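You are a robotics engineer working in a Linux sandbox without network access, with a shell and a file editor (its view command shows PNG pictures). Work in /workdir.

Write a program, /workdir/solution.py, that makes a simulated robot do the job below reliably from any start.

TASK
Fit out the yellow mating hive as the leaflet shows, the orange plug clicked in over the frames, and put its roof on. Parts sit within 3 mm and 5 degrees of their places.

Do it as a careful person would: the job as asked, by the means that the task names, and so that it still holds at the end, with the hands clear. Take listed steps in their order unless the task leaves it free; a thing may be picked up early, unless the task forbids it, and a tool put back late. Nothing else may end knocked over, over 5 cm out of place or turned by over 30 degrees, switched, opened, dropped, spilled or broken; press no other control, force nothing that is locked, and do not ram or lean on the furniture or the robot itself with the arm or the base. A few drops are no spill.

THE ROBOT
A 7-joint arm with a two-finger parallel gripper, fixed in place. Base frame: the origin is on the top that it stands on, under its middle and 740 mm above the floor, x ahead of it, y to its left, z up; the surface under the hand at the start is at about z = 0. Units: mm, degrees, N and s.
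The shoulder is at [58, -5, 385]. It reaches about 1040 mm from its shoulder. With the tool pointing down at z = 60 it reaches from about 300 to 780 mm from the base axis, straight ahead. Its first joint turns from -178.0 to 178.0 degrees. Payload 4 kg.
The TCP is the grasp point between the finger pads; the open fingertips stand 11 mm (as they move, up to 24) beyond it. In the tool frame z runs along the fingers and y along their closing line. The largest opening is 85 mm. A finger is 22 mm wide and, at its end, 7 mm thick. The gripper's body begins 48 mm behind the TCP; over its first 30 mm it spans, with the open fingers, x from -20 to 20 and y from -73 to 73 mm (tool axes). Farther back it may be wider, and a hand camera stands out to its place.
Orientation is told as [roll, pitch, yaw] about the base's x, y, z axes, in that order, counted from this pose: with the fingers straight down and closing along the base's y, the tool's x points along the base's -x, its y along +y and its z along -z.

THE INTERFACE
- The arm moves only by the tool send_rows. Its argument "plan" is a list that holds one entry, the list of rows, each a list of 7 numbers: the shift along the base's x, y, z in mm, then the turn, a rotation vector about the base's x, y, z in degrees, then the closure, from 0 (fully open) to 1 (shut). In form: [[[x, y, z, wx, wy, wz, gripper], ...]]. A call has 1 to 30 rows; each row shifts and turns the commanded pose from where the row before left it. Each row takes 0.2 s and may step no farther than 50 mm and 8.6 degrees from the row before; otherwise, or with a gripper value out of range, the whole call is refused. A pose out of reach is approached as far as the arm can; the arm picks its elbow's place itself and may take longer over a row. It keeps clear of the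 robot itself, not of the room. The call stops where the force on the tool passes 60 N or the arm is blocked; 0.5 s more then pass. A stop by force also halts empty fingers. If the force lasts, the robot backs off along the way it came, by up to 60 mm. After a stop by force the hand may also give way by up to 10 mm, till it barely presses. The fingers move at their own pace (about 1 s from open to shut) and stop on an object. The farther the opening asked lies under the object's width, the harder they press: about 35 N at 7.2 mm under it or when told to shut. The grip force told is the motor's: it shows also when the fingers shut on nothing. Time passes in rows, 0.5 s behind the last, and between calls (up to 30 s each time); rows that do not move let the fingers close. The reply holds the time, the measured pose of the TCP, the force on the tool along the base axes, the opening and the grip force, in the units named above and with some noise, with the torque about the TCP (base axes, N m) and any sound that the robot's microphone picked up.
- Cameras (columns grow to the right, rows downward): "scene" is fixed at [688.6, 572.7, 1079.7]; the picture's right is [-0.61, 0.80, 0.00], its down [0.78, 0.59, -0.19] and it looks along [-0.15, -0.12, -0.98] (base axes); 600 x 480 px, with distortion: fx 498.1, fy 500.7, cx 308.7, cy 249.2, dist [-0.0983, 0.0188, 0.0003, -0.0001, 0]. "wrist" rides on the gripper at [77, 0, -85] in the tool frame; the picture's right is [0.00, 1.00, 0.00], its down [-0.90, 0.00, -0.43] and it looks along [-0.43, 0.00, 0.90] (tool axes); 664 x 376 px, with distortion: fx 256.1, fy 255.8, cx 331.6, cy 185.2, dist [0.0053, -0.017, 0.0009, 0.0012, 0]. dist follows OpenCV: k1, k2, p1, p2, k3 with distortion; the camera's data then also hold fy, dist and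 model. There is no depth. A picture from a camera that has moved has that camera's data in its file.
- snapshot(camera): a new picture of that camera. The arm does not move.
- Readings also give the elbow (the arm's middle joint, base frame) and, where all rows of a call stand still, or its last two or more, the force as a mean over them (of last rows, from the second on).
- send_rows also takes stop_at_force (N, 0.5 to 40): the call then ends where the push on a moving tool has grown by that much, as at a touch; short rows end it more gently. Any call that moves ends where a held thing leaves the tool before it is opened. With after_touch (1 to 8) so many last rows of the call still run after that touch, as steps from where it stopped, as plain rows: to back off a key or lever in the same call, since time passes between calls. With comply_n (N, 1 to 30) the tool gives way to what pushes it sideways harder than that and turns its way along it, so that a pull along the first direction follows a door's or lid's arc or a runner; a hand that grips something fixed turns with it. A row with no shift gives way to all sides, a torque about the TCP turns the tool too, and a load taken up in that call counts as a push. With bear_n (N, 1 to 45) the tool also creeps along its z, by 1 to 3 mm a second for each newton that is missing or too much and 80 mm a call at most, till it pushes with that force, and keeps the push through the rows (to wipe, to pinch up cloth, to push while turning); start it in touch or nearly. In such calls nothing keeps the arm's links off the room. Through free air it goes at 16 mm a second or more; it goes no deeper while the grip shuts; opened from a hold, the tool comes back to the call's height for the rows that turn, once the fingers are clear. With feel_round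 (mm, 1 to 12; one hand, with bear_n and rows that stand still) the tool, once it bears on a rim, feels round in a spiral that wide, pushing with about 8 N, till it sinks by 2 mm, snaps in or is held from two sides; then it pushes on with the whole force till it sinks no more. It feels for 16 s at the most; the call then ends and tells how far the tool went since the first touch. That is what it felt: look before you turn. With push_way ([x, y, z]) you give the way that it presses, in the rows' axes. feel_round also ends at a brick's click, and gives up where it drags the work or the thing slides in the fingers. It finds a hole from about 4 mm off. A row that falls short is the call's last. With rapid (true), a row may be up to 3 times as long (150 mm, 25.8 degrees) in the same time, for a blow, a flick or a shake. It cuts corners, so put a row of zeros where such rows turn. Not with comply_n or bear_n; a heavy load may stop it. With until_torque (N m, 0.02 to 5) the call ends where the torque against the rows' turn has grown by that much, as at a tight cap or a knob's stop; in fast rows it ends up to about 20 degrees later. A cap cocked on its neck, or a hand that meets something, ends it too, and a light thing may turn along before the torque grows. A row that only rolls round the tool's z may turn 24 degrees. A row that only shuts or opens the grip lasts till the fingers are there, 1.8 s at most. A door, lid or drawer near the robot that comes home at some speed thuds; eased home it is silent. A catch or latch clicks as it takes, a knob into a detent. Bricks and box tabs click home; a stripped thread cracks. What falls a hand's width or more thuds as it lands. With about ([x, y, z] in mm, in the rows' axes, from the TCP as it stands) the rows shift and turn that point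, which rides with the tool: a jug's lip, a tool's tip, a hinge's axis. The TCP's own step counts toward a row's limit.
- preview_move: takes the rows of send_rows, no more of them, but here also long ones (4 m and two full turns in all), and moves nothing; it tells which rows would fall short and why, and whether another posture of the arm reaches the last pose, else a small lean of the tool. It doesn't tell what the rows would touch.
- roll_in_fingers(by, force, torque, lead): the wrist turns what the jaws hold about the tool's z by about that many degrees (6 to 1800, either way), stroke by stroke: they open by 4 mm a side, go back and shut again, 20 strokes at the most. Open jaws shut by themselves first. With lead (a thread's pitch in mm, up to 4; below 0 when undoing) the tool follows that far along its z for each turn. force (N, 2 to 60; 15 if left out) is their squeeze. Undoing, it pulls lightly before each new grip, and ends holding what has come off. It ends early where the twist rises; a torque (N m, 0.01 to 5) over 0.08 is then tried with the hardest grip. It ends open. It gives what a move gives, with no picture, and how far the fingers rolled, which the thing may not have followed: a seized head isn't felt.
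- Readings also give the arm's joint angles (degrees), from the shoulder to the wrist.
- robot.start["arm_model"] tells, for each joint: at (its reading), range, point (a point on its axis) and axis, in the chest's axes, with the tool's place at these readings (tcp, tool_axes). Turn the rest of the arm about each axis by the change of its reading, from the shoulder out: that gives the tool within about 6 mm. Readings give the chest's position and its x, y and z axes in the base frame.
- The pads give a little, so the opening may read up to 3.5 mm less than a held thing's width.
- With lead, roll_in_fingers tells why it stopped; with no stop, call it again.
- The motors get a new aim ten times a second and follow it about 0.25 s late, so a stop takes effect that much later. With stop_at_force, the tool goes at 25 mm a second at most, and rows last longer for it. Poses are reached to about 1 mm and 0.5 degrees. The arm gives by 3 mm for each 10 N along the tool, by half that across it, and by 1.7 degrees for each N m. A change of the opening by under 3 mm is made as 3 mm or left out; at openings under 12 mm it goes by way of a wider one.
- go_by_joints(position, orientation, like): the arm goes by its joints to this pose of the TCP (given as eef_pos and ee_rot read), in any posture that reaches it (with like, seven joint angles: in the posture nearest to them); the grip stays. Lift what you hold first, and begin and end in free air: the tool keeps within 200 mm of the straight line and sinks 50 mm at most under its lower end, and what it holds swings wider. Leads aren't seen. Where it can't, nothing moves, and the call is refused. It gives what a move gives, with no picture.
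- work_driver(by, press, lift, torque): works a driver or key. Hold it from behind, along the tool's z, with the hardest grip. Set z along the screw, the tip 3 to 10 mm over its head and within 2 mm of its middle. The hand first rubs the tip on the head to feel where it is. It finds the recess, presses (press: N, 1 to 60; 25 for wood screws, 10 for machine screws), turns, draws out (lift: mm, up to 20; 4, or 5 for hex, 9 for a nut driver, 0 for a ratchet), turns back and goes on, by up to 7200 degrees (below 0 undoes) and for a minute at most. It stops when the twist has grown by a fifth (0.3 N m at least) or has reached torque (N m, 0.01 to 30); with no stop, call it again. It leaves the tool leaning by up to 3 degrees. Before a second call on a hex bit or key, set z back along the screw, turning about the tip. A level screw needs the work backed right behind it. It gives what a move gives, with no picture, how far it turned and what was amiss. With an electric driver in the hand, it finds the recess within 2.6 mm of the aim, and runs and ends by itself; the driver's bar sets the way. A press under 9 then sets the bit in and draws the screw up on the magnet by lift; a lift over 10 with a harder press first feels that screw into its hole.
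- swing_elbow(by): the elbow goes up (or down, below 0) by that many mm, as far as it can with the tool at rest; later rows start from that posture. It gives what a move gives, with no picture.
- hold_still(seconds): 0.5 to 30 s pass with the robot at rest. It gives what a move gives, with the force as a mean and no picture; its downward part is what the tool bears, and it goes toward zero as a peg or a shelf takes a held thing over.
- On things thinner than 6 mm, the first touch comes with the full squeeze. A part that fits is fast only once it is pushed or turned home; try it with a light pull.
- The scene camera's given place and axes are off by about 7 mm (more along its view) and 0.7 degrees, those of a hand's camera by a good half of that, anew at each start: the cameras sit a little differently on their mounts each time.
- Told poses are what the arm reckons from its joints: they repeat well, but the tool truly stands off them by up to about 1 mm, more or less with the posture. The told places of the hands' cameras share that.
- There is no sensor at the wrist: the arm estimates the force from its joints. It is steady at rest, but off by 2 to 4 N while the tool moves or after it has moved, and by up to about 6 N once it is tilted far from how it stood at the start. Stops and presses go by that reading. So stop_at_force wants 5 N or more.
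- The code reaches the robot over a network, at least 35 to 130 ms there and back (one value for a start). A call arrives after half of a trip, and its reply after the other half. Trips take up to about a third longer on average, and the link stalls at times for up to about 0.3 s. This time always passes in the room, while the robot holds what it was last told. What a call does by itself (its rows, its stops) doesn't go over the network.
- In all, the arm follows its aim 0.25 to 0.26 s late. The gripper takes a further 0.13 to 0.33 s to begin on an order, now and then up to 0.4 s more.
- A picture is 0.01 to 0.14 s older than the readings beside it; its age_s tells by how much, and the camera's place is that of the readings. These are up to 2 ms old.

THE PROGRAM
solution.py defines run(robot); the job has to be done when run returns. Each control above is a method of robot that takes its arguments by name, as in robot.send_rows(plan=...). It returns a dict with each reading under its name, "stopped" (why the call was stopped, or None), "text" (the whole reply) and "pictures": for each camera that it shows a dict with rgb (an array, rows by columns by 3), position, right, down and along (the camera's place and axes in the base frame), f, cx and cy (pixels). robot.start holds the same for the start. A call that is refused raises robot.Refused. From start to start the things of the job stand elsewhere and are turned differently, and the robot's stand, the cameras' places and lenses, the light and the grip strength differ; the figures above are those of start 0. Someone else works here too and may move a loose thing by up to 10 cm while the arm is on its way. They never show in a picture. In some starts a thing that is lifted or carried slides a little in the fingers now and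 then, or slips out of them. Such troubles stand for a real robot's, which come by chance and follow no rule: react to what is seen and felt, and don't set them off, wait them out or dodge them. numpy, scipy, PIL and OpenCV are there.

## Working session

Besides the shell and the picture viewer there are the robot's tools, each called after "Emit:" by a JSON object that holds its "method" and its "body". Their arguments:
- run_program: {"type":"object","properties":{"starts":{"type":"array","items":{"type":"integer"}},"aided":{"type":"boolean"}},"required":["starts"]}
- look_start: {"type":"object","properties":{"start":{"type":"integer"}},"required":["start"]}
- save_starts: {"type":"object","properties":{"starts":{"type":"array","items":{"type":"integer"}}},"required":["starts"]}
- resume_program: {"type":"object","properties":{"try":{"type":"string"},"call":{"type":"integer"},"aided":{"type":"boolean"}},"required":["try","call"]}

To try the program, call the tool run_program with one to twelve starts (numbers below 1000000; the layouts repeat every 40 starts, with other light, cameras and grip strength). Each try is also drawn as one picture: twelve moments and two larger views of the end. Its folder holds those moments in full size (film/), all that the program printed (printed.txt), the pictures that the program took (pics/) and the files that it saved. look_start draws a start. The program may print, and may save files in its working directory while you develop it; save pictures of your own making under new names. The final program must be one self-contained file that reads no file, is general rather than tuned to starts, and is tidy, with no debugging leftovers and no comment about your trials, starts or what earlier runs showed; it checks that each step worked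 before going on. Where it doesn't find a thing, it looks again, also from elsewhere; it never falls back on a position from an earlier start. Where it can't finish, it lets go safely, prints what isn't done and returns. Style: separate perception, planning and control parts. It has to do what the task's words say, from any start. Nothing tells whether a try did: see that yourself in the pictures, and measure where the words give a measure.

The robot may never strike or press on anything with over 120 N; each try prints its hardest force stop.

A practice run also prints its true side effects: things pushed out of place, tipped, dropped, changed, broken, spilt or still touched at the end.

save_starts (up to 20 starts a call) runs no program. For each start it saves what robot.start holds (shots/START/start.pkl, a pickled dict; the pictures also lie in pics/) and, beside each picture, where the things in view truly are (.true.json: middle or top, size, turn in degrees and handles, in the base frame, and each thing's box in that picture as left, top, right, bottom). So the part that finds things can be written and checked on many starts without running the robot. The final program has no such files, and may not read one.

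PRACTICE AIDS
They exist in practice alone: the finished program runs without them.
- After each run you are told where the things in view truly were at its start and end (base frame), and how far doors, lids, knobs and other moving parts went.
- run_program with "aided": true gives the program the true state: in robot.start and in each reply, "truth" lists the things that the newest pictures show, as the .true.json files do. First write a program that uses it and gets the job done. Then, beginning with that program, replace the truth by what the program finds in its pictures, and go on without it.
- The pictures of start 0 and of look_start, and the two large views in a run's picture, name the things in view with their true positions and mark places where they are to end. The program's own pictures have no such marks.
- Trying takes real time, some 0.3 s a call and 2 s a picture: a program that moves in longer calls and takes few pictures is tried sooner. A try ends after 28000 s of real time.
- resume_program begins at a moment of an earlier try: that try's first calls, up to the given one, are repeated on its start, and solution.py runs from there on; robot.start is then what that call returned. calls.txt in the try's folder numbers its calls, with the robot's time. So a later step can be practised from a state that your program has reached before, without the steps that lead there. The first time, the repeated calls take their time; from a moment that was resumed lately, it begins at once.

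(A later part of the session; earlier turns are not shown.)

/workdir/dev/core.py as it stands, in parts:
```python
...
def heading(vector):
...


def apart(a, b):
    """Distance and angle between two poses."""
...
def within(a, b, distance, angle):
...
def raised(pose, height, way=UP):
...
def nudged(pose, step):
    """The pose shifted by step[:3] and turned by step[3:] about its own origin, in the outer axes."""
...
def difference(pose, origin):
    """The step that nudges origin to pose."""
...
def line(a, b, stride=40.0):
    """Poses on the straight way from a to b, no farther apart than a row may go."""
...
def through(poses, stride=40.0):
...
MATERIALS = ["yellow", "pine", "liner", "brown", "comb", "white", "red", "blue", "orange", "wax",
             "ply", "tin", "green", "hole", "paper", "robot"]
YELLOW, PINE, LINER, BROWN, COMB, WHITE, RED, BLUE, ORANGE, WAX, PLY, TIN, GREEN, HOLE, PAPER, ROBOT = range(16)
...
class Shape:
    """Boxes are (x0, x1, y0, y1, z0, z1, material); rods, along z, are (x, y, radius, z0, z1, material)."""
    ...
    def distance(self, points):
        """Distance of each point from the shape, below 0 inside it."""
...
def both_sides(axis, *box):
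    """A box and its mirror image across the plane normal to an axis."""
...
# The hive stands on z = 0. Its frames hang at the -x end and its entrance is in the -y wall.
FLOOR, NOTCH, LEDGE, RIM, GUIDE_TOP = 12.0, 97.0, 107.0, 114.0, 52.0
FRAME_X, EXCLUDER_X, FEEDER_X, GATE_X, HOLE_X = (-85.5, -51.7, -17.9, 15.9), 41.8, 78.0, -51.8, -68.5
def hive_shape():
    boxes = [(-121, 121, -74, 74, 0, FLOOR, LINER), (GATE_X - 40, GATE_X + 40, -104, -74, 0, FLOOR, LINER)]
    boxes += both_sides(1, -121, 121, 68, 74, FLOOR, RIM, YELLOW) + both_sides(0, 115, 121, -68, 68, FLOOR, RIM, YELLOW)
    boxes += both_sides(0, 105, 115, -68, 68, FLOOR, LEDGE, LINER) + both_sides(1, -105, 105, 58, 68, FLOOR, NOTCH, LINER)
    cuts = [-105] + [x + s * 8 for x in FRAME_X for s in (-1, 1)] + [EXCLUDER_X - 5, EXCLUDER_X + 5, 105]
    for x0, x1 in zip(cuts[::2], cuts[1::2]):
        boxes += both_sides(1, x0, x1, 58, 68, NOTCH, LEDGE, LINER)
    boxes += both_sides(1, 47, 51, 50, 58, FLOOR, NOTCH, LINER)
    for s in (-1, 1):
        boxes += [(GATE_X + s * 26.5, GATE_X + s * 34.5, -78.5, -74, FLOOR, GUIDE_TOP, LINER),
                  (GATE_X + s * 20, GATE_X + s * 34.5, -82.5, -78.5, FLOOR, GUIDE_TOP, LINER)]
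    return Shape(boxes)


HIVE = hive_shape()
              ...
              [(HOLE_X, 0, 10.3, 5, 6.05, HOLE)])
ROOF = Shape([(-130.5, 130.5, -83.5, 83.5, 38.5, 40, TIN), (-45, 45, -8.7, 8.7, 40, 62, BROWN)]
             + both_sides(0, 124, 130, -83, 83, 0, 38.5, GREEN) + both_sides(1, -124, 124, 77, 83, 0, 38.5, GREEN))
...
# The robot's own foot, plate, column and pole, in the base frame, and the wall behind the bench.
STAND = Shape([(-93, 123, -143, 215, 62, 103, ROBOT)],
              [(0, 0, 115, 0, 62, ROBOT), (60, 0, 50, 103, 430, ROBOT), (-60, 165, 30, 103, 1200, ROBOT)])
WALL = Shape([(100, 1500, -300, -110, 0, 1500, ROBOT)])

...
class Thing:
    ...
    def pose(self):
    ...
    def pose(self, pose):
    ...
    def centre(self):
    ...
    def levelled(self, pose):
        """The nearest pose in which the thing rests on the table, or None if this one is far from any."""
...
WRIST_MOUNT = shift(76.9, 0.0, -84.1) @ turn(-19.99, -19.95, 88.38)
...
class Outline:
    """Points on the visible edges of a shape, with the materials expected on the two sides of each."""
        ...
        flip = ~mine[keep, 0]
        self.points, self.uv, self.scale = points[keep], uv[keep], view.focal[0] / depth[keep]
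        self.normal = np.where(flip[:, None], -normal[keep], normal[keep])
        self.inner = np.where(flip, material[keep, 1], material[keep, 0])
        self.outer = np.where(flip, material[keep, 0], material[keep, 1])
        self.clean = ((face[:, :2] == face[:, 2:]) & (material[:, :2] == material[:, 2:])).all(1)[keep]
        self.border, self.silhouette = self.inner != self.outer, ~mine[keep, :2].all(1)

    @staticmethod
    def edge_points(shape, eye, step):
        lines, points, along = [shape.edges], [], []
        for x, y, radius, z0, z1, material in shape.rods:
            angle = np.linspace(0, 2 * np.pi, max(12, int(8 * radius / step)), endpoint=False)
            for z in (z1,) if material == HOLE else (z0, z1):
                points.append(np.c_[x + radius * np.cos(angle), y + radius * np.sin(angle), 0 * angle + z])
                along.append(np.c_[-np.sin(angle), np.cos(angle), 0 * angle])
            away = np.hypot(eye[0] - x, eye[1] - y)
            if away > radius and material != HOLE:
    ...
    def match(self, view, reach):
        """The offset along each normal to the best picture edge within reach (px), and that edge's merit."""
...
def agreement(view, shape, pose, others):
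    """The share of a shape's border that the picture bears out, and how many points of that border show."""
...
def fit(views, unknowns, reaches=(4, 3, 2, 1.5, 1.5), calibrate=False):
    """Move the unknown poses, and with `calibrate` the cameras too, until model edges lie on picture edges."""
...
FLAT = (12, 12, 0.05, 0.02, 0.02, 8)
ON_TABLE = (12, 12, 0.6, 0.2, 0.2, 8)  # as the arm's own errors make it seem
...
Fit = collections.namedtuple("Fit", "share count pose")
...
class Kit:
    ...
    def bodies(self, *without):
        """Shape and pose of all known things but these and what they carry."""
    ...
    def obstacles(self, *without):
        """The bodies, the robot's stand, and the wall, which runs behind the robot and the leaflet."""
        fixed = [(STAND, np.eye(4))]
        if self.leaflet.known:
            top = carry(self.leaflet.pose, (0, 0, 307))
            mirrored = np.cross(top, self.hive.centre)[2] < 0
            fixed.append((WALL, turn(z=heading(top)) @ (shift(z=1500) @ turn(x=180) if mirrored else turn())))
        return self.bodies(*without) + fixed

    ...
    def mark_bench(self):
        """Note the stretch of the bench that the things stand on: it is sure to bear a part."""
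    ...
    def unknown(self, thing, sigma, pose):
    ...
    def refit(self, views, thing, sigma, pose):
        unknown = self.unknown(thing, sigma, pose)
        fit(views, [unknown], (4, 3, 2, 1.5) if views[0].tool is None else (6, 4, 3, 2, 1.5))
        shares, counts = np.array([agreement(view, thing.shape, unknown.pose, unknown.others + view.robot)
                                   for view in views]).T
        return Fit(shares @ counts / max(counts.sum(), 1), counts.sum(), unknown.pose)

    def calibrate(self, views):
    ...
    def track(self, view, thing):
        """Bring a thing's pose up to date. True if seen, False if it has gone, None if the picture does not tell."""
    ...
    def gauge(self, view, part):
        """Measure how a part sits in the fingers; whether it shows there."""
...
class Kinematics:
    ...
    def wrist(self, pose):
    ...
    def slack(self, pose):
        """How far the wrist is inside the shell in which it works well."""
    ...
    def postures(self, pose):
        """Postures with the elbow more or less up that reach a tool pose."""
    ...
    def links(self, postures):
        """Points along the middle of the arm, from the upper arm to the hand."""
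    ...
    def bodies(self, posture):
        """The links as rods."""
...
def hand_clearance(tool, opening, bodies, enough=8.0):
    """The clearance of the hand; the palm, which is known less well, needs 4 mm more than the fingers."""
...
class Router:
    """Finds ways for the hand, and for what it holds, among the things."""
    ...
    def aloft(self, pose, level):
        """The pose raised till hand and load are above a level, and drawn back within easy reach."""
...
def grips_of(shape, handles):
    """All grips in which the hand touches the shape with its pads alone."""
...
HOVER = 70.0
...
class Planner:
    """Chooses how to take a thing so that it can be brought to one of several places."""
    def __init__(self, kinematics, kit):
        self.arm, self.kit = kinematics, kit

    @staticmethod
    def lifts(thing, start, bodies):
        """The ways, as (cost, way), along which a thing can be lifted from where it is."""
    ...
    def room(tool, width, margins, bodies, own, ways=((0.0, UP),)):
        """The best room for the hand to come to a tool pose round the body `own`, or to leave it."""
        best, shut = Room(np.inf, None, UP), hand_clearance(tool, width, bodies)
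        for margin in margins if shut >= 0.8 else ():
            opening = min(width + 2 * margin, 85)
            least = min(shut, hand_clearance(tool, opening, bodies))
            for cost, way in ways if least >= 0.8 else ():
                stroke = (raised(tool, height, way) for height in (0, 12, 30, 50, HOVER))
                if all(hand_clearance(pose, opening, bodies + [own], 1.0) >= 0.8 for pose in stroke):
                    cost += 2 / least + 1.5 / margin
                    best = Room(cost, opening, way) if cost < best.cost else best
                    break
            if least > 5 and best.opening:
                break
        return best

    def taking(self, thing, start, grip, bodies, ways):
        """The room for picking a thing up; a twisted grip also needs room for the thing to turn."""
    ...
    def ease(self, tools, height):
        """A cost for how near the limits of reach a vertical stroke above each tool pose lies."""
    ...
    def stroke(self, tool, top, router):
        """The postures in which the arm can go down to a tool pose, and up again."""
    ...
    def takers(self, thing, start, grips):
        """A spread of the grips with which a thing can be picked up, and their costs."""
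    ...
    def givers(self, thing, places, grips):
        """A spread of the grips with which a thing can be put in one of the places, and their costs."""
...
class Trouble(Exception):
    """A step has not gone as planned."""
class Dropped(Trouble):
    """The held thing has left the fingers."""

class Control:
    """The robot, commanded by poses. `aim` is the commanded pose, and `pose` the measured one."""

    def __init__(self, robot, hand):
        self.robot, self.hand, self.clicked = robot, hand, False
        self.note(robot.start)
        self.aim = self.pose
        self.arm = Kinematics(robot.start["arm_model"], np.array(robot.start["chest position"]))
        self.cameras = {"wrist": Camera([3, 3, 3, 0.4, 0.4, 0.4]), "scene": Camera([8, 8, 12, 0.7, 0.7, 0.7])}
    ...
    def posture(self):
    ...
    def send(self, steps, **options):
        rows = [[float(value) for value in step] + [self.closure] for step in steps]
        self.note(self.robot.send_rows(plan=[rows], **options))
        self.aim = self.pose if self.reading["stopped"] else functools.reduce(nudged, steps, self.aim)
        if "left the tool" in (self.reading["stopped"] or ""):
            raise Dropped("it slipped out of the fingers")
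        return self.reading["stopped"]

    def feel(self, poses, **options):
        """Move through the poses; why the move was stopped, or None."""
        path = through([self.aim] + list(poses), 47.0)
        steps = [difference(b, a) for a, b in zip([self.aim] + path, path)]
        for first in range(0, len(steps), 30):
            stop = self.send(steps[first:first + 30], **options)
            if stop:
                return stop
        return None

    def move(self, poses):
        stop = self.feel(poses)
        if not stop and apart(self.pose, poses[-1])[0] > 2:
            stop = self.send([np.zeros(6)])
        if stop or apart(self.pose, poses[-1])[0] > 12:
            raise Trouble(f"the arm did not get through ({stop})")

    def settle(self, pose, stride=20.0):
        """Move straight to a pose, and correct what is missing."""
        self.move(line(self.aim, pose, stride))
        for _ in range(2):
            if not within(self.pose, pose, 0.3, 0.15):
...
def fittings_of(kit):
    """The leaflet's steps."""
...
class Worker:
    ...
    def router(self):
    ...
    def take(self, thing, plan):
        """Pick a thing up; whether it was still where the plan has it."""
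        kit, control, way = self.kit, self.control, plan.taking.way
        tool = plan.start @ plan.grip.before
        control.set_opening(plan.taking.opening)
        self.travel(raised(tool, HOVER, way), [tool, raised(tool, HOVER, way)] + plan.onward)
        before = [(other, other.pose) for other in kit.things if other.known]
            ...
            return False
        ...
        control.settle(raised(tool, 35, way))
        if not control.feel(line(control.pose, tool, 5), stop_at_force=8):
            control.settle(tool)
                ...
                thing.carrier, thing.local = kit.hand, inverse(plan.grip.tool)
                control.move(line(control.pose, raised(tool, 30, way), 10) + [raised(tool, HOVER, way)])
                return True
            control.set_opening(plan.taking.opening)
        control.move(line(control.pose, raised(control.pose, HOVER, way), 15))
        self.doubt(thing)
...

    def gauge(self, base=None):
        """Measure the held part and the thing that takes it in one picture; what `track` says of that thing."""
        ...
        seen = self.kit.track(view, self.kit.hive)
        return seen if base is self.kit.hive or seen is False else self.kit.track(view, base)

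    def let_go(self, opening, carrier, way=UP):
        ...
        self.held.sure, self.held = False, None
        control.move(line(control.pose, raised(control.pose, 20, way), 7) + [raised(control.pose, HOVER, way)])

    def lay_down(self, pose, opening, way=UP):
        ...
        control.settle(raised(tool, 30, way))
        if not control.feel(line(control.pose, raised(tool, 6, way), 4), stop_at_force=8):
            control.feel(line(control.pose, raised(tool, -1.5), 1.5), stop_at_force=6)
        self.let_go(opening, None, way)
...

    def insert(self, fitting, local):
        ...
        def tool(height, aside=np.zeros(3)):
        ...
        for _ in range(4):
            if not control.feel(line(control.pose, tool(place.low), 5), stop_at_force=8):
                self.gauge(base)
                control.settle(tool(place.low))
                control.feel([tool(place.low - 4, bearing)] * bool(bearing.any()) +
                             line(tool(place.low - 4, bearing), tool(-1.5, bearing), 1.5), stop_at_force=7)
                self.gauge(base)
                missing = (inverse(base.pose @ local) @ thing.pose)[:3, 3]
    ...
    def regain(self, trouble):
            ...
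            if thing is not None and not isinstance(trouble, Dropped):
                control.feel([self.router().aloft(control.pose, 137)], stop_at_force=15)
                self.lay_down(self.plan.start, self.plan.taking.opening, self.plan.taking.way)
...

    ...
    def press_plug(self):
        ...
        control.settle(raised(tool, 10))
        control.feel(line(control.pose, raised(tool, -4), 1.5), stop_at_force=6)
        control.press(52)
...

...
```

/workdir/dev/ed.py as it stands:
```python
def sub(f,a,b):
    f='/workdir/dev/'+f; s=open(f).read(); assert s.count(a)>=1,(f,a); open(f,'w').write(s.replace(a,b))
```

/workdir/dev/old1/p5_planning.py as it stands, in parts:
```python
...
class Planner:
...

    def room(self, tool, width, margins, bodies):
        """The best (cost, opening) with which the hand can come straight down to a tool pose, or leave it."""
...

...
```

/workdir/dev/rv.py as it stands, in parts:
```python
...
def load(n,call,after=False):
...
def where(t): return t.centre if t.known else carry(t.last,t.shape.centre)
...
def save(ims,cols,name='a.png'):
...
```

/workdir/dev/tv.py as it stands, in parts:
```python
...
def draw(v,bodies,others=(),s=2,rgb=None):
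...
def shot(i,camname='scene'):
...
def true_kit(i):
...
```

```bash
cd /workdir/dev; python - <<'E'
from ed import sub
sub('p6_control.py','''        self.aim = self.pose if self.reading["stopped"] else functools.reduce(nudged, steps, self.aim)
        if "left the tool" in (self.reading["stopped"] or ""):
            raise Dropped("it slipped out of the fingers")
        return self.reading["stopped"]

    def feel(self, poses, **options):
        """Move through the poses; why the move was stopped, or None."""
        path = through([self.aim] + list(poses), 47.0)
        steps = [difference(b, a) for a, b in zip([self.aim] + path, path)]
        for first in range(0, len(steps), 30):
            stop = self.send(steps[first:first + 30], **options)
            if stop:
                return stop
        return None

    def move(self, poses):
        stop = self.feel(poses)
        if not stop and apart(self.pose, poses[-1])[0] > 2:
            stop = self.send([np.zeros(6)])
        if stop or apart(self.pose, poses[-1])[0] > 12:
            raise Trouble(f"the arm did not get through ({stop})")

    def settle(self, pose, stride=20.0):
        """Move straight to a pose, and correct what is missing."""
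        self.move(line(self.aim, pose, stride))
''','''        stop = self.reading["stopped"] or ("out of reach" if "out of reach" in self.reading["text"] else "")
        self.aim = self.pose if stop else functools.reduce(nudged, steps, self.aim)
        if "left the tool" in stop:
            raise Dropped("it slipped out of the fingers")
        return stop

    def feel(self, poses, stride=45.0, **options):
        """Move through the poses, starting and ending gently; why the move was stopped, if it was."""
        path = [self.aim] + list(poses)
        marks = np.cumsum([0] + [max(apart(a, b) * np.array([1, 5.5])) + 1e-6 for a, b in zip(path, path[1:])])
        stretch = max(np.hypot(*self.arm.wrist(pose)[:2]) for pose in path)
        gain, done, stop = np.interp(stretch, (560, 660), (12, 4)), 0.0, ""
        while done < marks[-1] - 1e-7 and not stop:
            places = done + np.cumsum(ramped_strides(marks[-1] - done, stride, gain))
            numbers = np.interp(places, marks, np.arange(len(path))) - 1e-9
            rows = [nudged(path[int(n)], n % 1 * difference(path[int(n) + 1], path[int(n)])) for n in numbers]
            done, stop = places[-1], self.send([difference(b, a) for a, b in zip([self.aim] + rows, rows)], **options)
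        return stop

    def move(self, poses, stride=45.0):
        stop = self.feel(poses, stride)
        if not stop and apart(self.pose, poses[-1])[0] > 2:
            stop = self.send([np.zeros(6)])
        if self.reading["stopped"] or apart(self.pose, poses[-1])[0] > 12:
            raise Trouble(f"the arm did not get through ({stop})")

    def settle(self, pose):
        """Move straight to a pose, and correct what is missing."""
        self.move([pose], 20)
''')
sub('p6_control.py','''class Control:''','''def ramped_strides(length, top, gain):
    """The lengths of the rows of one call, which grow and shrink by `gain`, and cover at most this length."""
    for count in range(1, 31):
        rank = np.arange(1, count + 1)
        strides = np.minimum(gain * np.minimum(rank, rank[::-1]), top)
        if strides.sum() >= length:
            break
    return strides * min(length / strides.sum(), 1.0)


class Control:''')
sub('p7_job.py','''control.feel(line(control.pose, tool, 5), stop_at_force=8)''','''control.feel([tool], 5, stop_at_force=8)''')
sub('p7_job.py','''control.move(line(control.pose, raised(tool, 30, way), 10) + [raised(tool, HOVER, way)])''','''control.move([raised(tool, HOVER, way)], 10)''')
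sub('p7_job.py','''control.move(line(control.pose, raised(control.pose, HOVER, way), 15))''','''control.move([raised(control.pose, HOVER, way)], 15)''')
sub('p7_job.py','''control.move(line(control.pose, raised(control.pose, 20, way), 7) + [raised(control.pose, HOVER, way)])''','''control.move([raised(control.pose, HOVER, way)], 10)''')
sub('p7_job.py','''        if not control.feel(line(control.pose, raised(tool, 6, way), 4), stop_at_force=8):
            control.feel(line(control.pose, raised(tool, -1.5), 1.5), stop_at_force=6)''','''        if not control.feel([raised(tool, 6, way)], 4, stop_at_force=8):
            control.feel([raised(tool, -1.5)], 1.5, stop_at_force=6)''')
sub('p7_job.py','''control.feel(line(control.pose, tool(place.low), 5), stop_at_force=8)''','''control.feel([tool(place.low)], 5, stop_at_force=8)''')
sub('p7_job.py','''                control.feel([tool(place.low - 4, bearing)] * bool(bearing.any()) +
                             line(tool(place.low - 4, bearing), tool(-1.5, bearing), 1.5), stop_at_force=7)
''','''                if not control.feel([tool(place.low - 4, bearing), tool(min(place.low - 4, 25), bearing)], 3,
                                    stop_at_force=7):
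                    control.feel([tool(-1.5, bearing)], 1.5, stop_at_force=7)
''')
sub('p7_job.py','''control.feel(line(control.pose, raised(tool, -4), 1.5), stop_at_force=6)''','''control.feel([raised(tool, -4)], 1.5, stop_at_force=6)''')
sub('p7_job.py','''control.feel([self.router().aloft(control.pose, 137)], stop_at_force=15)''','''control.feel([self.router().aloft(control.pose, 137)], 5, stop_at_force=15)''')
sub('p2_models.py','''STAND = Shape([(-93, 123, -143, 215, 62, 103, ROBOT)],
              [(0, 0, 115, 0, 62, ROBOT), (60, 0, 50, 103, 430, ROBOT), (-60, 165, 30, 103, 1200, ROBOT)])
''','''STAND = Shape([(-93, 123, -143, 215, 62, 103, ROBOT)], [(0, 0, 115, 0, 62, ROBOT), (60, 0, 50, 103, 430, ROBOT)])
POLE = Shape(rods=[(-60, 165, 30, 103, 1200, ROBOT)])
''')
sub('p4_kit.py','fixed = [(STAND, np.eye(4))]','fixed = [(STAND, np.eye(4)), (POLE, np.eye(4))]')
sub('p6_control.py','(STAND, np.eye(4))]','(STAND, np.eye(4)), (POLE, np.eye(4))]')
E
cat p[0-9]_*.py > core.py; python - <<'E'
from rv import *
w,v=load('14.2',121); c=w.control; print(c.posture,c.reading['elbow'],c.pose[:3,3],c.arm.wrist(c.pose)+c.arm.shoulder)
L=c.arm.links(c.posture[None]); print(POLE.distance(L).round(), STAND.distance(L).round())
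for call in (351,418,424):
    w,v=load('14.4',call); k=w.kit
    if w.held: k.gauge(v,w.held)
    lv=k.hive.levelled(k.hive.pose)
    print(call,agreement(v,HIVE,k.hive.pose,k.bodies(k.hive)+v.robot), 'others',agreement(v,HIVE,k.hive.pose,k.unknown(k.hive,FLAT,lv).others+v.robot))
    for re in ((6,4,3,2,1.5),(3,2,1.5)):
        u=k.unknown(k.hive,ON_TABLE,lv); fit([v],[u],re); print(re,u.error,agreement(v,HIVE,u.pose,u.others+v.robot))
E
```

```text
[ 108.3   77.1  -36.4   64.4   53.3  106.3 -173.8] [-61.9, 391.1, 482.2] [-51.1 416.5 113.2] [-284.78  508.98  293.85]
[ 39.  52.  74. 102. 132. 164. 196. 196. 219. 246. 277. 310. 345. 381. 381. 368. 355. 342. 330. 318. 306.] [155. 189. 224. 259. 293. 328. 363. 363. 391. 385. 378. 378. 386. 400. 400. 383. 366. 350. 333. 318. 303.]
351 (np.float64(0.926575910852387), 139) others (np.float64(0.926575910852387), 139)
(6, 4, 3, 2, 1.5) [ 0.1  -0.33  2.3  -0.06 -0.04 -0.06] (np.float64(0.011855142067986848), 137)
(3, 2, 1.5) [-1.41 -0.24  2.32 -0.06 -0.03 -0.08] (np.float64(0.004654783421857483), 138)
418 (np.float64(0.29205027876334466), 493) others (np.float64(0.5831067368971024), 233)
(6, 4, 3, 2, 1.5) [-1.47 -0.49  2.2  -0.   -0.14 -0.01] (np.float64(0.21673283849052305), 209)
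(3, 2, 1.5) [-0.95  0.24  0.89 -0.03 -0.12 -0.05] (np.float64(0.6541093066525824), 243)
424 (np.float64(0.23467158892322781), 486) others (np.float64(0.5452416167197962), 211)
(6, 4, 3, 2, 1.5) [-1.72 -0.66  1.6  -0.07 -0.13 -0.02] (np.float64(0.2494750029632248), 212)
(3, 2, 1.5) [-0.43 -0.11  0.8  -0.04 -0.21 -0.11] (np.float64(0.5918753662527708), 213)
```

```bash
cd /workdir/dev; cat > t20.py <<'E'
from rv import *
ims=[]
for call in (351,418):
    w,v=load('14.4',call); k=w.kit
    if w.held: k.gauge(v,w.held)
    lv=k.hive.levelled(k.hive.pose); u=k.unknown(k.hive,ON_TABLE,lv)
    o=Outline(v,HIVE,u.pose,u.others+v.robot,6); d,m=o.match(v,6)
    g=collections.defaultdict(list)
    for p,dd,mm,c,a,b in zip(o.points,d,m,o.clean,o.inner,o.outer): g[(round(p[1]) if abs(p[0])<114 else ('x',round(p[0])),round(p[2]),MATERIALS[a],MATERIALS[b] if b>=0 else '-',bool(c))].append((dd,mm))
    for a,b in g.items():
        if len(b)>5: print(call,a,len(b),np.median(b,0))
    im=draw(v,[(HIVE,u.pose)],u.others,s=3); ims.append(im[100:600,400:1600] if call==351 else im[300:800,500:1700])
save(ims,1)
E
python t20.py
```

```text
351 (68, 114, 'yellow', 'yellow', False) 27 [-3.41  0.95]
351 (74, 114, 'yellow', '-', True) 29 [0.23 1.72]
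351 (-74, 114, 'yellow', '-', True) 23 [-0.7   1.72]
351 (-74, 114, 'yellow', 'red', True) 6 [-0.75  1.96]
351 (-68, 114, 'yellow', 'yellow', True) 28 [2.07 1.03]
418 (68, 114, 'yellow', 'yellow', False) 12 [-3.97  1.05]
418 (68, 114, 'yellow', 'ply', True) 10 [-0.3   1.92]
418 (74, 114, 'yellow', '-', True) 38 [0.76 1.72]
418 (-74, 114, 'yellow', '-', True) 21 [-1.46  1.72]
418 (-74, 114, 'yellow', 'red', True) 7 [-1.12  2.05]
418 (-68, 114, 'yellow', 'yellow', True) 34 [1.43 1.1 ]
```

View /workdir/view/a.png

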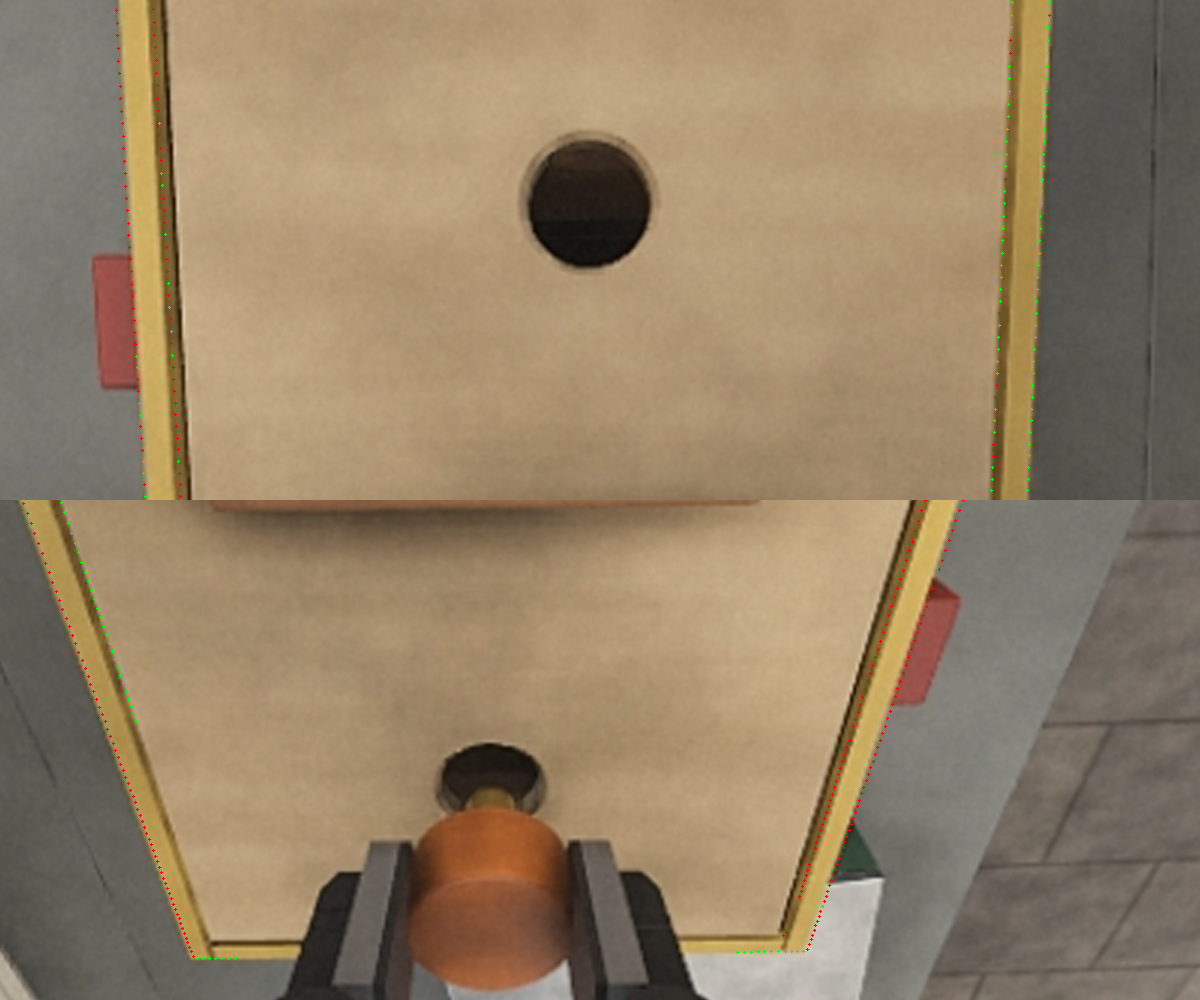

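```bash
cd /workdir/dev; python - <<'E'
from ed import sub
sub('p2_models.py','''    boxes += both_sides(1, -121, 121, 68, 74, FLOOR, RIM, YELLOW) + both_sides(0, 115, 121, -68, 68, FLOOR, RIM, YELLOW)
    boxes += both_sides(0, 105, 115, -68, 68, FLOOR, LEDGE, LINER) + both_sides(1, -105, 105, 58, 68, FLOOR, NOTCH, LINER)
''','''    boxes += both_sides(1, -121, 121, 69, 74, FLOOR, RIM, YELLOW)
    boxes += both_sides(0, 116, 121, -69, 69, FLOOR, RIM, YELLOW)
    boxes += both_sides(0, 105, 116, -69, 69, FLOOR, LEDGE, LINER)
    boxes += both_sides(1, -105, 105, 58, 69, FLOOR, NOTCH, LINER)
''')
sub('p2_models.py','both_sides(1, x0, x1, 58, 68, NOTCH','both_sides(1, x0, x1, 58, 69, NOTCH')
E
cat p[0-9]_*.py > core.py; (python dims.py hive 14.4 > /tmp/d1 &  python dims.py hive 13.0 13.3 > /tmp/d2; wait); cat /tmp/d1 /tmp/d2; for t in frame excluder feeder roof gate; do python dims.py $t 14.4 13.0; done
```

```text
hive 44 views; swell -0.02 rms 0.28
x -93.5:+0.0  -91.8:+0.3  -86.3:+0.4?  -77.5:-0.3  -59.7:+0.2  -43.7:-0.2  -25.9:+0.3  -17.3:-0.3  -11.8:-0.3  -9.9:-0.2  7.9:+0.2  23.9:-0.0  36.8:+0.2  46.8:-0.1  47:+0.1  51:+0.5  105:-0.1  116:+0.4  121:-0.1
y -104:+0.0  -82.5:+0.0  -78.5:+0.3?  50:-0.2  58:+0.0  69:-0.1  74:-0.1
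z 0:+0.8?  12:-0.3  97:-0.7  107:-0.3  114:+0.1
hive 53 views; swell -0.01 rms 0.28
x -93.5:-0.2  -91.8:+0.2  -86.3:+0.1?  -77.5:-0.4  -59.7:-0.0  -43.7:-0.2  -25.9:+0.1  -17.3:-0.4  -11.8:-0.2  -9.9:-0.2  7.9:+0.2  23.9:-0.1  36.8:+0.3  46.8:-0.1  47:+0.2  51:+0.8  105:-0.2  116:+0.5  121:+0.1
y -104:+0.0  -82.5:-0.1  -78.5:+0.1?  50:-0.1  58:-0.0  69:+0.2  74:-0.0
z 0:+1.3  12:-0.2  97:-1.0  107:-0.3  114:-0.0
frame 125 views; swell 0.0 rms 0.16
x 2:-0.2  5:+0.4  7:-0.0
y 48:+0.2  54:-0.0  67:-0.0
z -86:+0.2?  -80:+0.0?  -10:-0.2  0:+0.0
excluder 28 views; swell 0.0 rms 0.11
x 2:+0.2  4:+0.0
y 57:-0.1  67:+0.1
z -10:-0.4?  0:+0.0
feeder 23 views; swell -0.01 rms 0.18
x 22:+0.1  25:-0.1
y 6:-0.2  53:+0.0  56:-0.1
z 0:+0.2?  3:+0.6?  76:-0.0?  90:-0.1
roof 19 views; swell -0.02 rms 0.2
x 45:-0.3  130:-0.1?  130.5:-0.5
y 8.7:+0.2  83:+0.9?  83.5:-0.4
z 0:-0.5?  38.5:-0.2?  40:+0.1  62:-0.3?
gate 35 views; swell -0.0 rms 0.17
x 3.5:+0.0  8.5:+0.0  13:-0.1  15.5:+0.1  25:-0.0
y -19:+0.1  -3:+0.0
z 0:+0.1  7:+0.0  62:+0.3?  80:-0.1
```

```bash
cd /workdir/dev; python - <<'E'
from ed import sub
sub('p2_models.py','both_sides(0, 116, 121,','both_sides(0, 116.4, 121,')
sub('p2_models.py','both_sides(0, 105, 116,','both_sides(0, 105, 116.4,')
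sub('p2_models.py','12.0, 97.0, 107.0','12.0, 96.3, 106.8')
sub('p2_models.py','(-130.5, 130.5, -83.5, 83.5, 38.5, 40, TIN), (-45, 45, -8.7, 8.7, 40, 62, BROWN)','(-130.1, 130.1, -83.1, 83.1, 38.5, 40, TIN), (-44.8, 44.8, -8.9, 8.9, 40, 62, BROWN)')
sub('p4_kit.py','''        unknown = self.unknown(thing, sigma, pose)
        fit(views, [unknown], (4, 3, 2, 1.5) if views[0].tool is None else (6, 4, 3, 2, 1.5))
        shares, counts = np.array([agreement(view, thing.shape, unknown.pose, unknown.others + view.robot)
                                   for view in views]).T
        return Fit(shares @ counts / max(counts.sum(), 1), counts.sum(), unknown.pose)
''','''        fits = []
        for reaches in ((4, 3, 2, 1.5) if views[0].tool is None else (6, 4, 3, 2, 1.5), (2, 1.5, 1.5)):
            unknown = self.unknown(thing, sigma, pose)
            fit(views, [unknown], reaches)
            shares, counts = np.array([agreement(view, thing.shape, unknown.pose, unknown.others + view.robot)
                                       for view in views]).T
            fits.append(Fit(shares @ counts / max(counts.sum(), 1), counts.sum(), unknown.pose))
            if fits[0].share > 0.7:
                break
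        return max(fits, key=lambda found: found.share)
''')
sub('p7_job.py','''        return seen if base is self.kit.hive or seen is False else self.kit.track(view, base)''','''        return seen if base is self.kit.hive else self.kit.track(view, base)''')
sub('p5_planning.py','''        self.arm, self.kit = kinematics, kit

''','''        self.arm, self.kit = kinematics, kit
        self.failures = []  # tool poses that have given trouble

''')
sub('p5_planning.py','''    @staticmethod
    def room(tool,''','''    def room(self, tool,''')
sub('p5_planning.py','''                    cost += 2 / least + 1.5 / margin
''','''                    cost += 2 / least + 1.5 / margin + 3 * sum(within(tool, other, 30, 17) for other in self.failures)
''')
E
cat p[0-9]_*.py > core.py; cat > t21.py <<'E'
from rv import *
ims=[]
for i in (17,31,35,38):
    k,K,r=true_kit(i); v,_=shot(i); im=v.rgb[:,:,::-1].copy(); cv2.putText(im,str(i),(4,20),0,.8,(0,255,255),2); ims.append(im)
    print(i,'shoulder',K.shoulder,*[f'{t.name} {t.centre[:2].round()} r{np.linalg.norm(t.centre[:2]-K.shoulder[:2]):.0f} yaw {heading(t.pose[:2,0]):.0f};' for t in (k.hive,k.gate,k.board,k.rack)])
save(ims,2)
E
python t21.py
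```

```text
17 shoulder [ 60.   -0.1 384.7] hive [740. -43.] r681 yaw 167; gate [385.  91.] r338 yaw 88; crown board [ 792. -410.] r839 yaw 139; rack [503. 193.] r483 yaw 136;
31 shoulder [ 59.9  -0.1 384.5] hive [ 500. -383.] r583 yaw 96; gate [ 551. -228.] r541 yaw -87; crown board [ 287. -807.] r838 yaw 38; rack [541. -81.] r488 yaw 96;
35 shoulder [ 59.9  -0.2 384.9] hive [541. 436.] r649 yaw 95; gate [394. 563.] r655 yaw -172; crown board [873. 341.] r882 yaw -177; rack [209. 542.] r563 yaw 173;
38 shoulder [ 59.9   0.  385. ] hive [510. 508.] r679 yaw -78; gate [  1. 287.] r293 yaw 105; crown board [773. 235.] r751 yaw -37; rack [157. 534.] r543 yaw 170;
```

View /workdir/view/a.png

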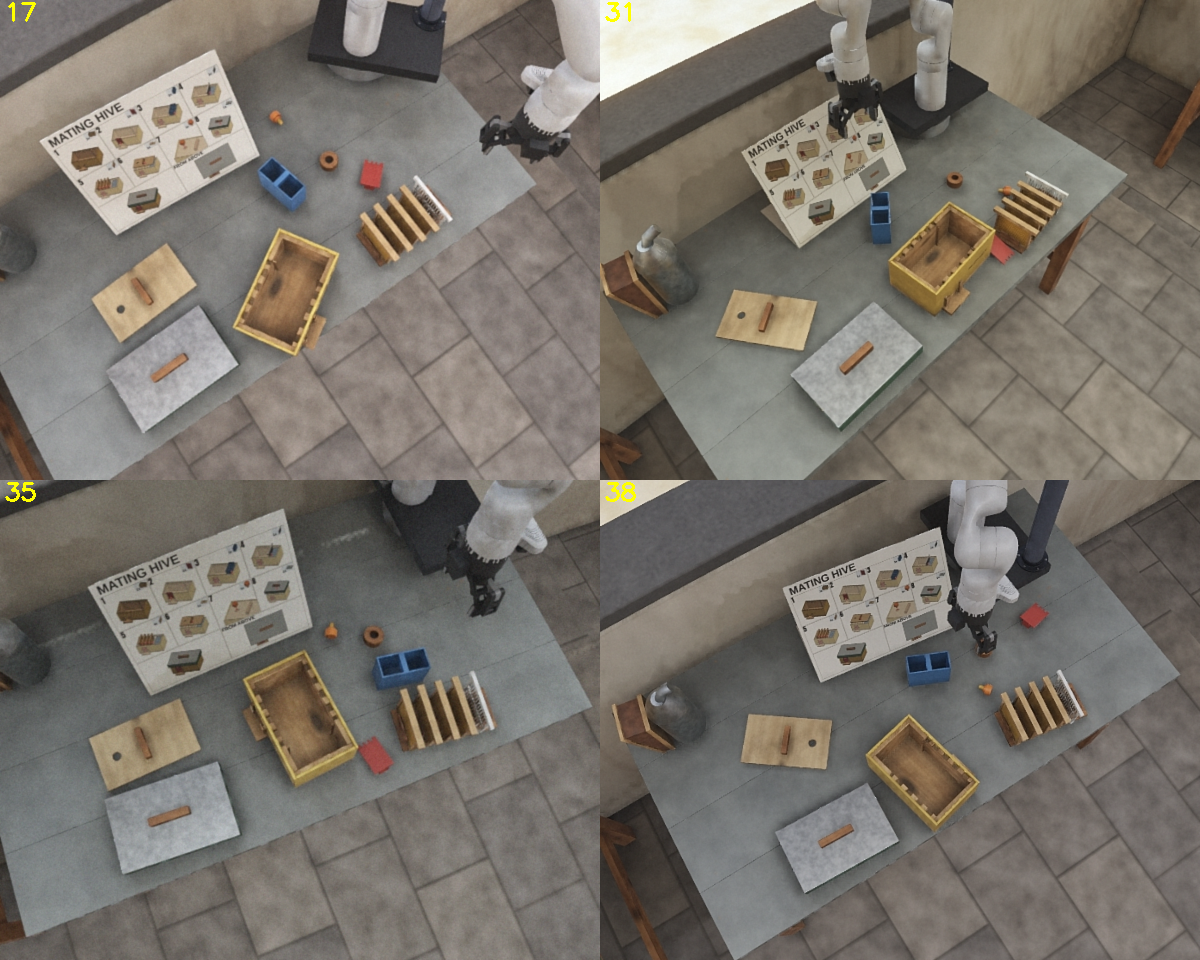

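```bash
cd /workdir/dev; cat > t22.py <<'E'
from tv import *
for i,n in ((31,0),(35,7),(38,0),(17,0)):
    k,K,r=true_kit(i); k.mark_bench(); pl=Planner(K,k); fs=fittings_of(k)
    for f in fs[:n]: f.thing.carrier=None; f.thing.pose=f.base.pose@f.seat
    f=fs[n]; t=f.thing
    places=[p._replace(pose=f.base.pose@p.pose) for p in f.places]; G=grips_of(t.shape,t.handles)
    grips=[g for g in G if f.sight((g.tool@WRIST_MOUNT)[:3,3])]
    gi=pl.givers(t,places,grips); ta=pl.takers(t,t.pose,G); bodies=k.obstacles(t)
    print(i,t.name,len(G),len(grips),'givers',len(gi[0]),np.sort(gi[1])[:3],'takers',len(ta[0]),np.sort(ta[1])[:3],'lifts',[w for c,w in pl.lifts(t,t.pose,bodies)][:3])
    for g,c in list(zip(*ta))[:6]:
        T=t.pose@g.before; ro=pl.taking(t,t.pose,g,bodies,pl.lifts(t,t.pose,bodies)); router=Router(K,bodies,g.width)
        print('  take w',g.width,'tw',g.twist,'z',T[:3,2],'x',T[:3,0],f'c {c:.1f} slack {K.slack(T):.0f} postures',len(K.postures(raised(T,HOVER,ro.way))),len(pl.stroke(T,raised(T,HOVER,ro.way),router)))
    for g,c in list(zip(*gi))[:6]:
        T=places[-1].pose@g.tool; router=Router(K,bodies,g.width)
        print('  give w',g.width,'z',T[:3,2],'x',T[:3,0],f'c {c:.1f} slack {K.slack(T):.0f} postures',len(K.postures(raised(T,places[-1].entry))),len(pl.stroke(T,raised(T,places[-1].entry),router)))
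    if not ta[0]:
        e=np.array([pl.ease(t.pose@g.before,HOVER) for g in G]); cl=np.array([hand_clearance(t.pose@g.before,g.width+5,bodies) for g in G])
        for j in np.argsort(-np.where(e<np.inf,cl,-99))[:5]: print('   best clearance',G[j].width,G[j].twist,cl[j].round(1),e[j].round(1),(t.pose@G[j].before)[:3,2])
        for j in np.argsort(-np.where(cl>.8,[K.slack(t.pose@g.before) for g in G],-999))[:3]: print('   best slack',G[j].width,G[j].twist,cl[j].round(1),K.slack(t.pose@G[j].before).round(),(t.pose@G[j].before)[:3,2])
E
python t22.py
```

```text
31 gate 978 493 givers 8 [5.21 5.86 5.89] takers 0 [] lifts [array([0., 0., 1.]), array([1., 0., 1.]), array([-1.,  0.,  1.])]
  give w 50 z [ 0.31  0.03 -0.95] x [0.94 0.1  0.32] c 5.9 slack 124 postures 17 17
  give w 50 z [ 0.47  0.05 -0.88] x [0.87 0.09 0.48] c 5.2 slack 155 postures 18 18
  give w 50 z [ 0.4   0.04 -0.92] x [0.91 0.1  0.4 ] c 5.9 slack 140 postures 17 17
  give w 50 z [ 0.23  0.02 -0.97] x [0.97 0.1  0.23] c 6.3 slack 107 postures 17 17
  give w 50 z [-0.03 -0.   -1.  ] x [ 0.99  0.1  -0.03] c 6.5 slack 50 postures 17 17
  give w 50 z [ 0.06  0.01 -1.  ] x [0.99 0.1  0.06] c 6.1 slack 70 postures 17 17
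   best clearance 80 0 -1.3 0.1 [-0.25 -0.01 -0.97]
   best clearance 80 0 -1.3 0.1 [-0.25 -0.01 -0.97]
   best clearance 50 0 -1.8 0.0 [-0.08 -0.   -1.  ]
   best clearance 50 0 -1.8 0.0 [-0.08 -0.   -1.  ]
   best clearance 50 0 -2.1 0.0 [ 0.1   0.01 -1.  ]
   best slack 50 0 -27.0 47.0 [0.7  0.04 0.71]
   best slack 50 0 -29.8 45.0 [0.7  0.04 0.71]
   best slack 50 0 -32.0 44.0 [0.7  0.04 0.71]
35 crown board 2920 2920 givers 71 [1.32 1.32 1.35] takers 9 [2.08 2.08 2.08] lifts [array([0., 0., 1.]), array([1., 0., 1.]), array([0.71, 0.71, 1.  ])]
  take w 76 tw 0 z [ 0.57  0.03 -0.82] x [0.82 0.04 0.57] c 2.2 slack 8 postures 17 17
  take w 76 tw 0 z [ 0.57  0.03 -0.82] x [-0.82 -0.04 -0.57] c 2.2 slack 8 postures 17 17
  take w 76 tw 0 z [ 0.76  0.04 -0.64] x [0.64 0.03 0.77] c 2.1 slack 54 postures 17 16
  take w 76 tw 0 z [ 0.82  0.04 -0.57] x [0.57 0.03 0.82] c 2.1 slack 63 postures 18 18
  take w 76 tw 0 z [ 0.64  0.03 -0.77] x [0.76 0.04 0.64] c 2.1 slack 27 postures 17 17
  take w 76 tw 0 z [ 0.64  0.03 -0.77] x [-0.76 -0.04 -0.64] c 2.1 slack 27 postures 17 17
  give w 12 z [-0.17 -0.02 -0.98] x [ 0.98  0.09 -0.17] c 1.4 slack 42 postures 16 16
  give w 12 z [-0.17 -0.02 -0.98] x [-0.98 -0.09  0.17] c 1.4 slack 42 postures 16 16
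  give w 12 z [ 0.17  0.02 -0.98] x [0.98 0.09 0.17] c 1.4 slack 131 postures 16 16
  give w 12 z [ 0.17  0.02 -0.98] x [-0.98 -0.09 -0.17] c 1.4 slack 131 postures 16 16
  give w 12 z [-0.09 -0.01 -1.  ] x [ 0.99  0.09 -0.09] c 1.4 slack 65 postures 17 17
  give w 12 z [-0.09 -0.01 -1.  ] x [-0.99 -0.09  0.09] c 1.4 slack 65 postures 17 17
38 gate 978 493 givers 22 [2.62 2.73 2.73] takers 19 [2.32 2.32 2.41] lifts [array([0., 0., 1.]), array([1., 0., 1.]), array([0.71, 0.71, 1.  ])]
  take w 50 tw 0 z [-0.26 -0.07 -0.96] x [ 0.93  0.25 -0.27] c 2.3 slack 60 postures 14 10
  take w 50 tw 0 z [-0.26 -0.07 -0.96] x [-0.93 -0.25  0.27] c 2.3 slack 60 postures 14 10
  take w 50 tw 0 z [-0.09 -0.03 -1.  ] x [ 0.96  0.26 -0.1 ] c 3.0 slack 43 postures 14 8
  take w 50 tw 0 z [-0.09 -0.03 -1.  ] x [-0.96 -0.26  0.1 ] c 3.0 slack 43 postures 14 8
  take w 50 tw 0 z [-0.42 -0.11 -0.9 ] x [ 0.87  0.23 -0.43] c 2.6 slack 87 postures 16 10
  take w 50 tw 0 z [-0.42 -0.11 -0.9 ] x [-0.87 -0.23  0.43] c 2.6 slack 87 postures 16 10
  give w 26 z [ 0.9   0.19 -0.4 ] x [0.39 0.08 0.92] c 2.6 slack 226 postures 18 12
  give w 26 z [ 0.71  0.15 -0.69] x [-0.67 -0.14 -0.73] c 2.7 slack 219 postures 17 14
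  give w 26 z [ 0.71  0.15 -0.69] x [0.67 0.14 0.73] c 2.7 slack 219 postures 17 14
  give w 26 z [ 0.82  0.17 -0.55] x [-0.54 -0.11 -0.83] c 3.1 slack 229 postures 18 12
  give w 26 z [ 0.82  0.17 -0.55] x [0.54 0.11 0.83] c 2.8 slack 229 postures 18 12
  give w 50 z [ 0.86  0.18 -0.48] x [-0.47 -0.1  -0.88] c 6.0 slack 222 postures 17 12
17 gate 978 493 givers 0 [] takers 9 [2.2  2.2  2.43] lifts [array([0., 0., 1.]), array([1., 0., 1.]), array([0., 1., 1.])]
  take w 50 tw 0 z [ 0.25 -0.01 -0.97] x [ 0.97 -0.03  0.25] c 2.4 slack 19 postures 9 9
  take w 50 tw 0 z [ 0.25 -0.01 -0.97] x [-0.97  0.03 -0.25] c 2.4 slack 19 postures 9 9
  take w 50 tw 0 z [-0.1  0.  -1. ] x [ 0.99 -0.03 -0.1 ] c 3.9 slack 123 postures 17 17
  take w 50 tw 0 z [-0.1  0.  -1. ] x [-0.99  0.03  0.1 ] c 2.9 slack 123 postures 17 17
  take w 50 tw 0 z [ 0.08 -0.   -1.  ] x [ 1.   -0.03  0.08] c 2.2 slack 69 postures 17 13
  take w 50 tw 0 z [ 0.08 -0.   -1.  ] x [-1.    0.03 -0.08] c 2.2 slack 69 postures 17 13
```

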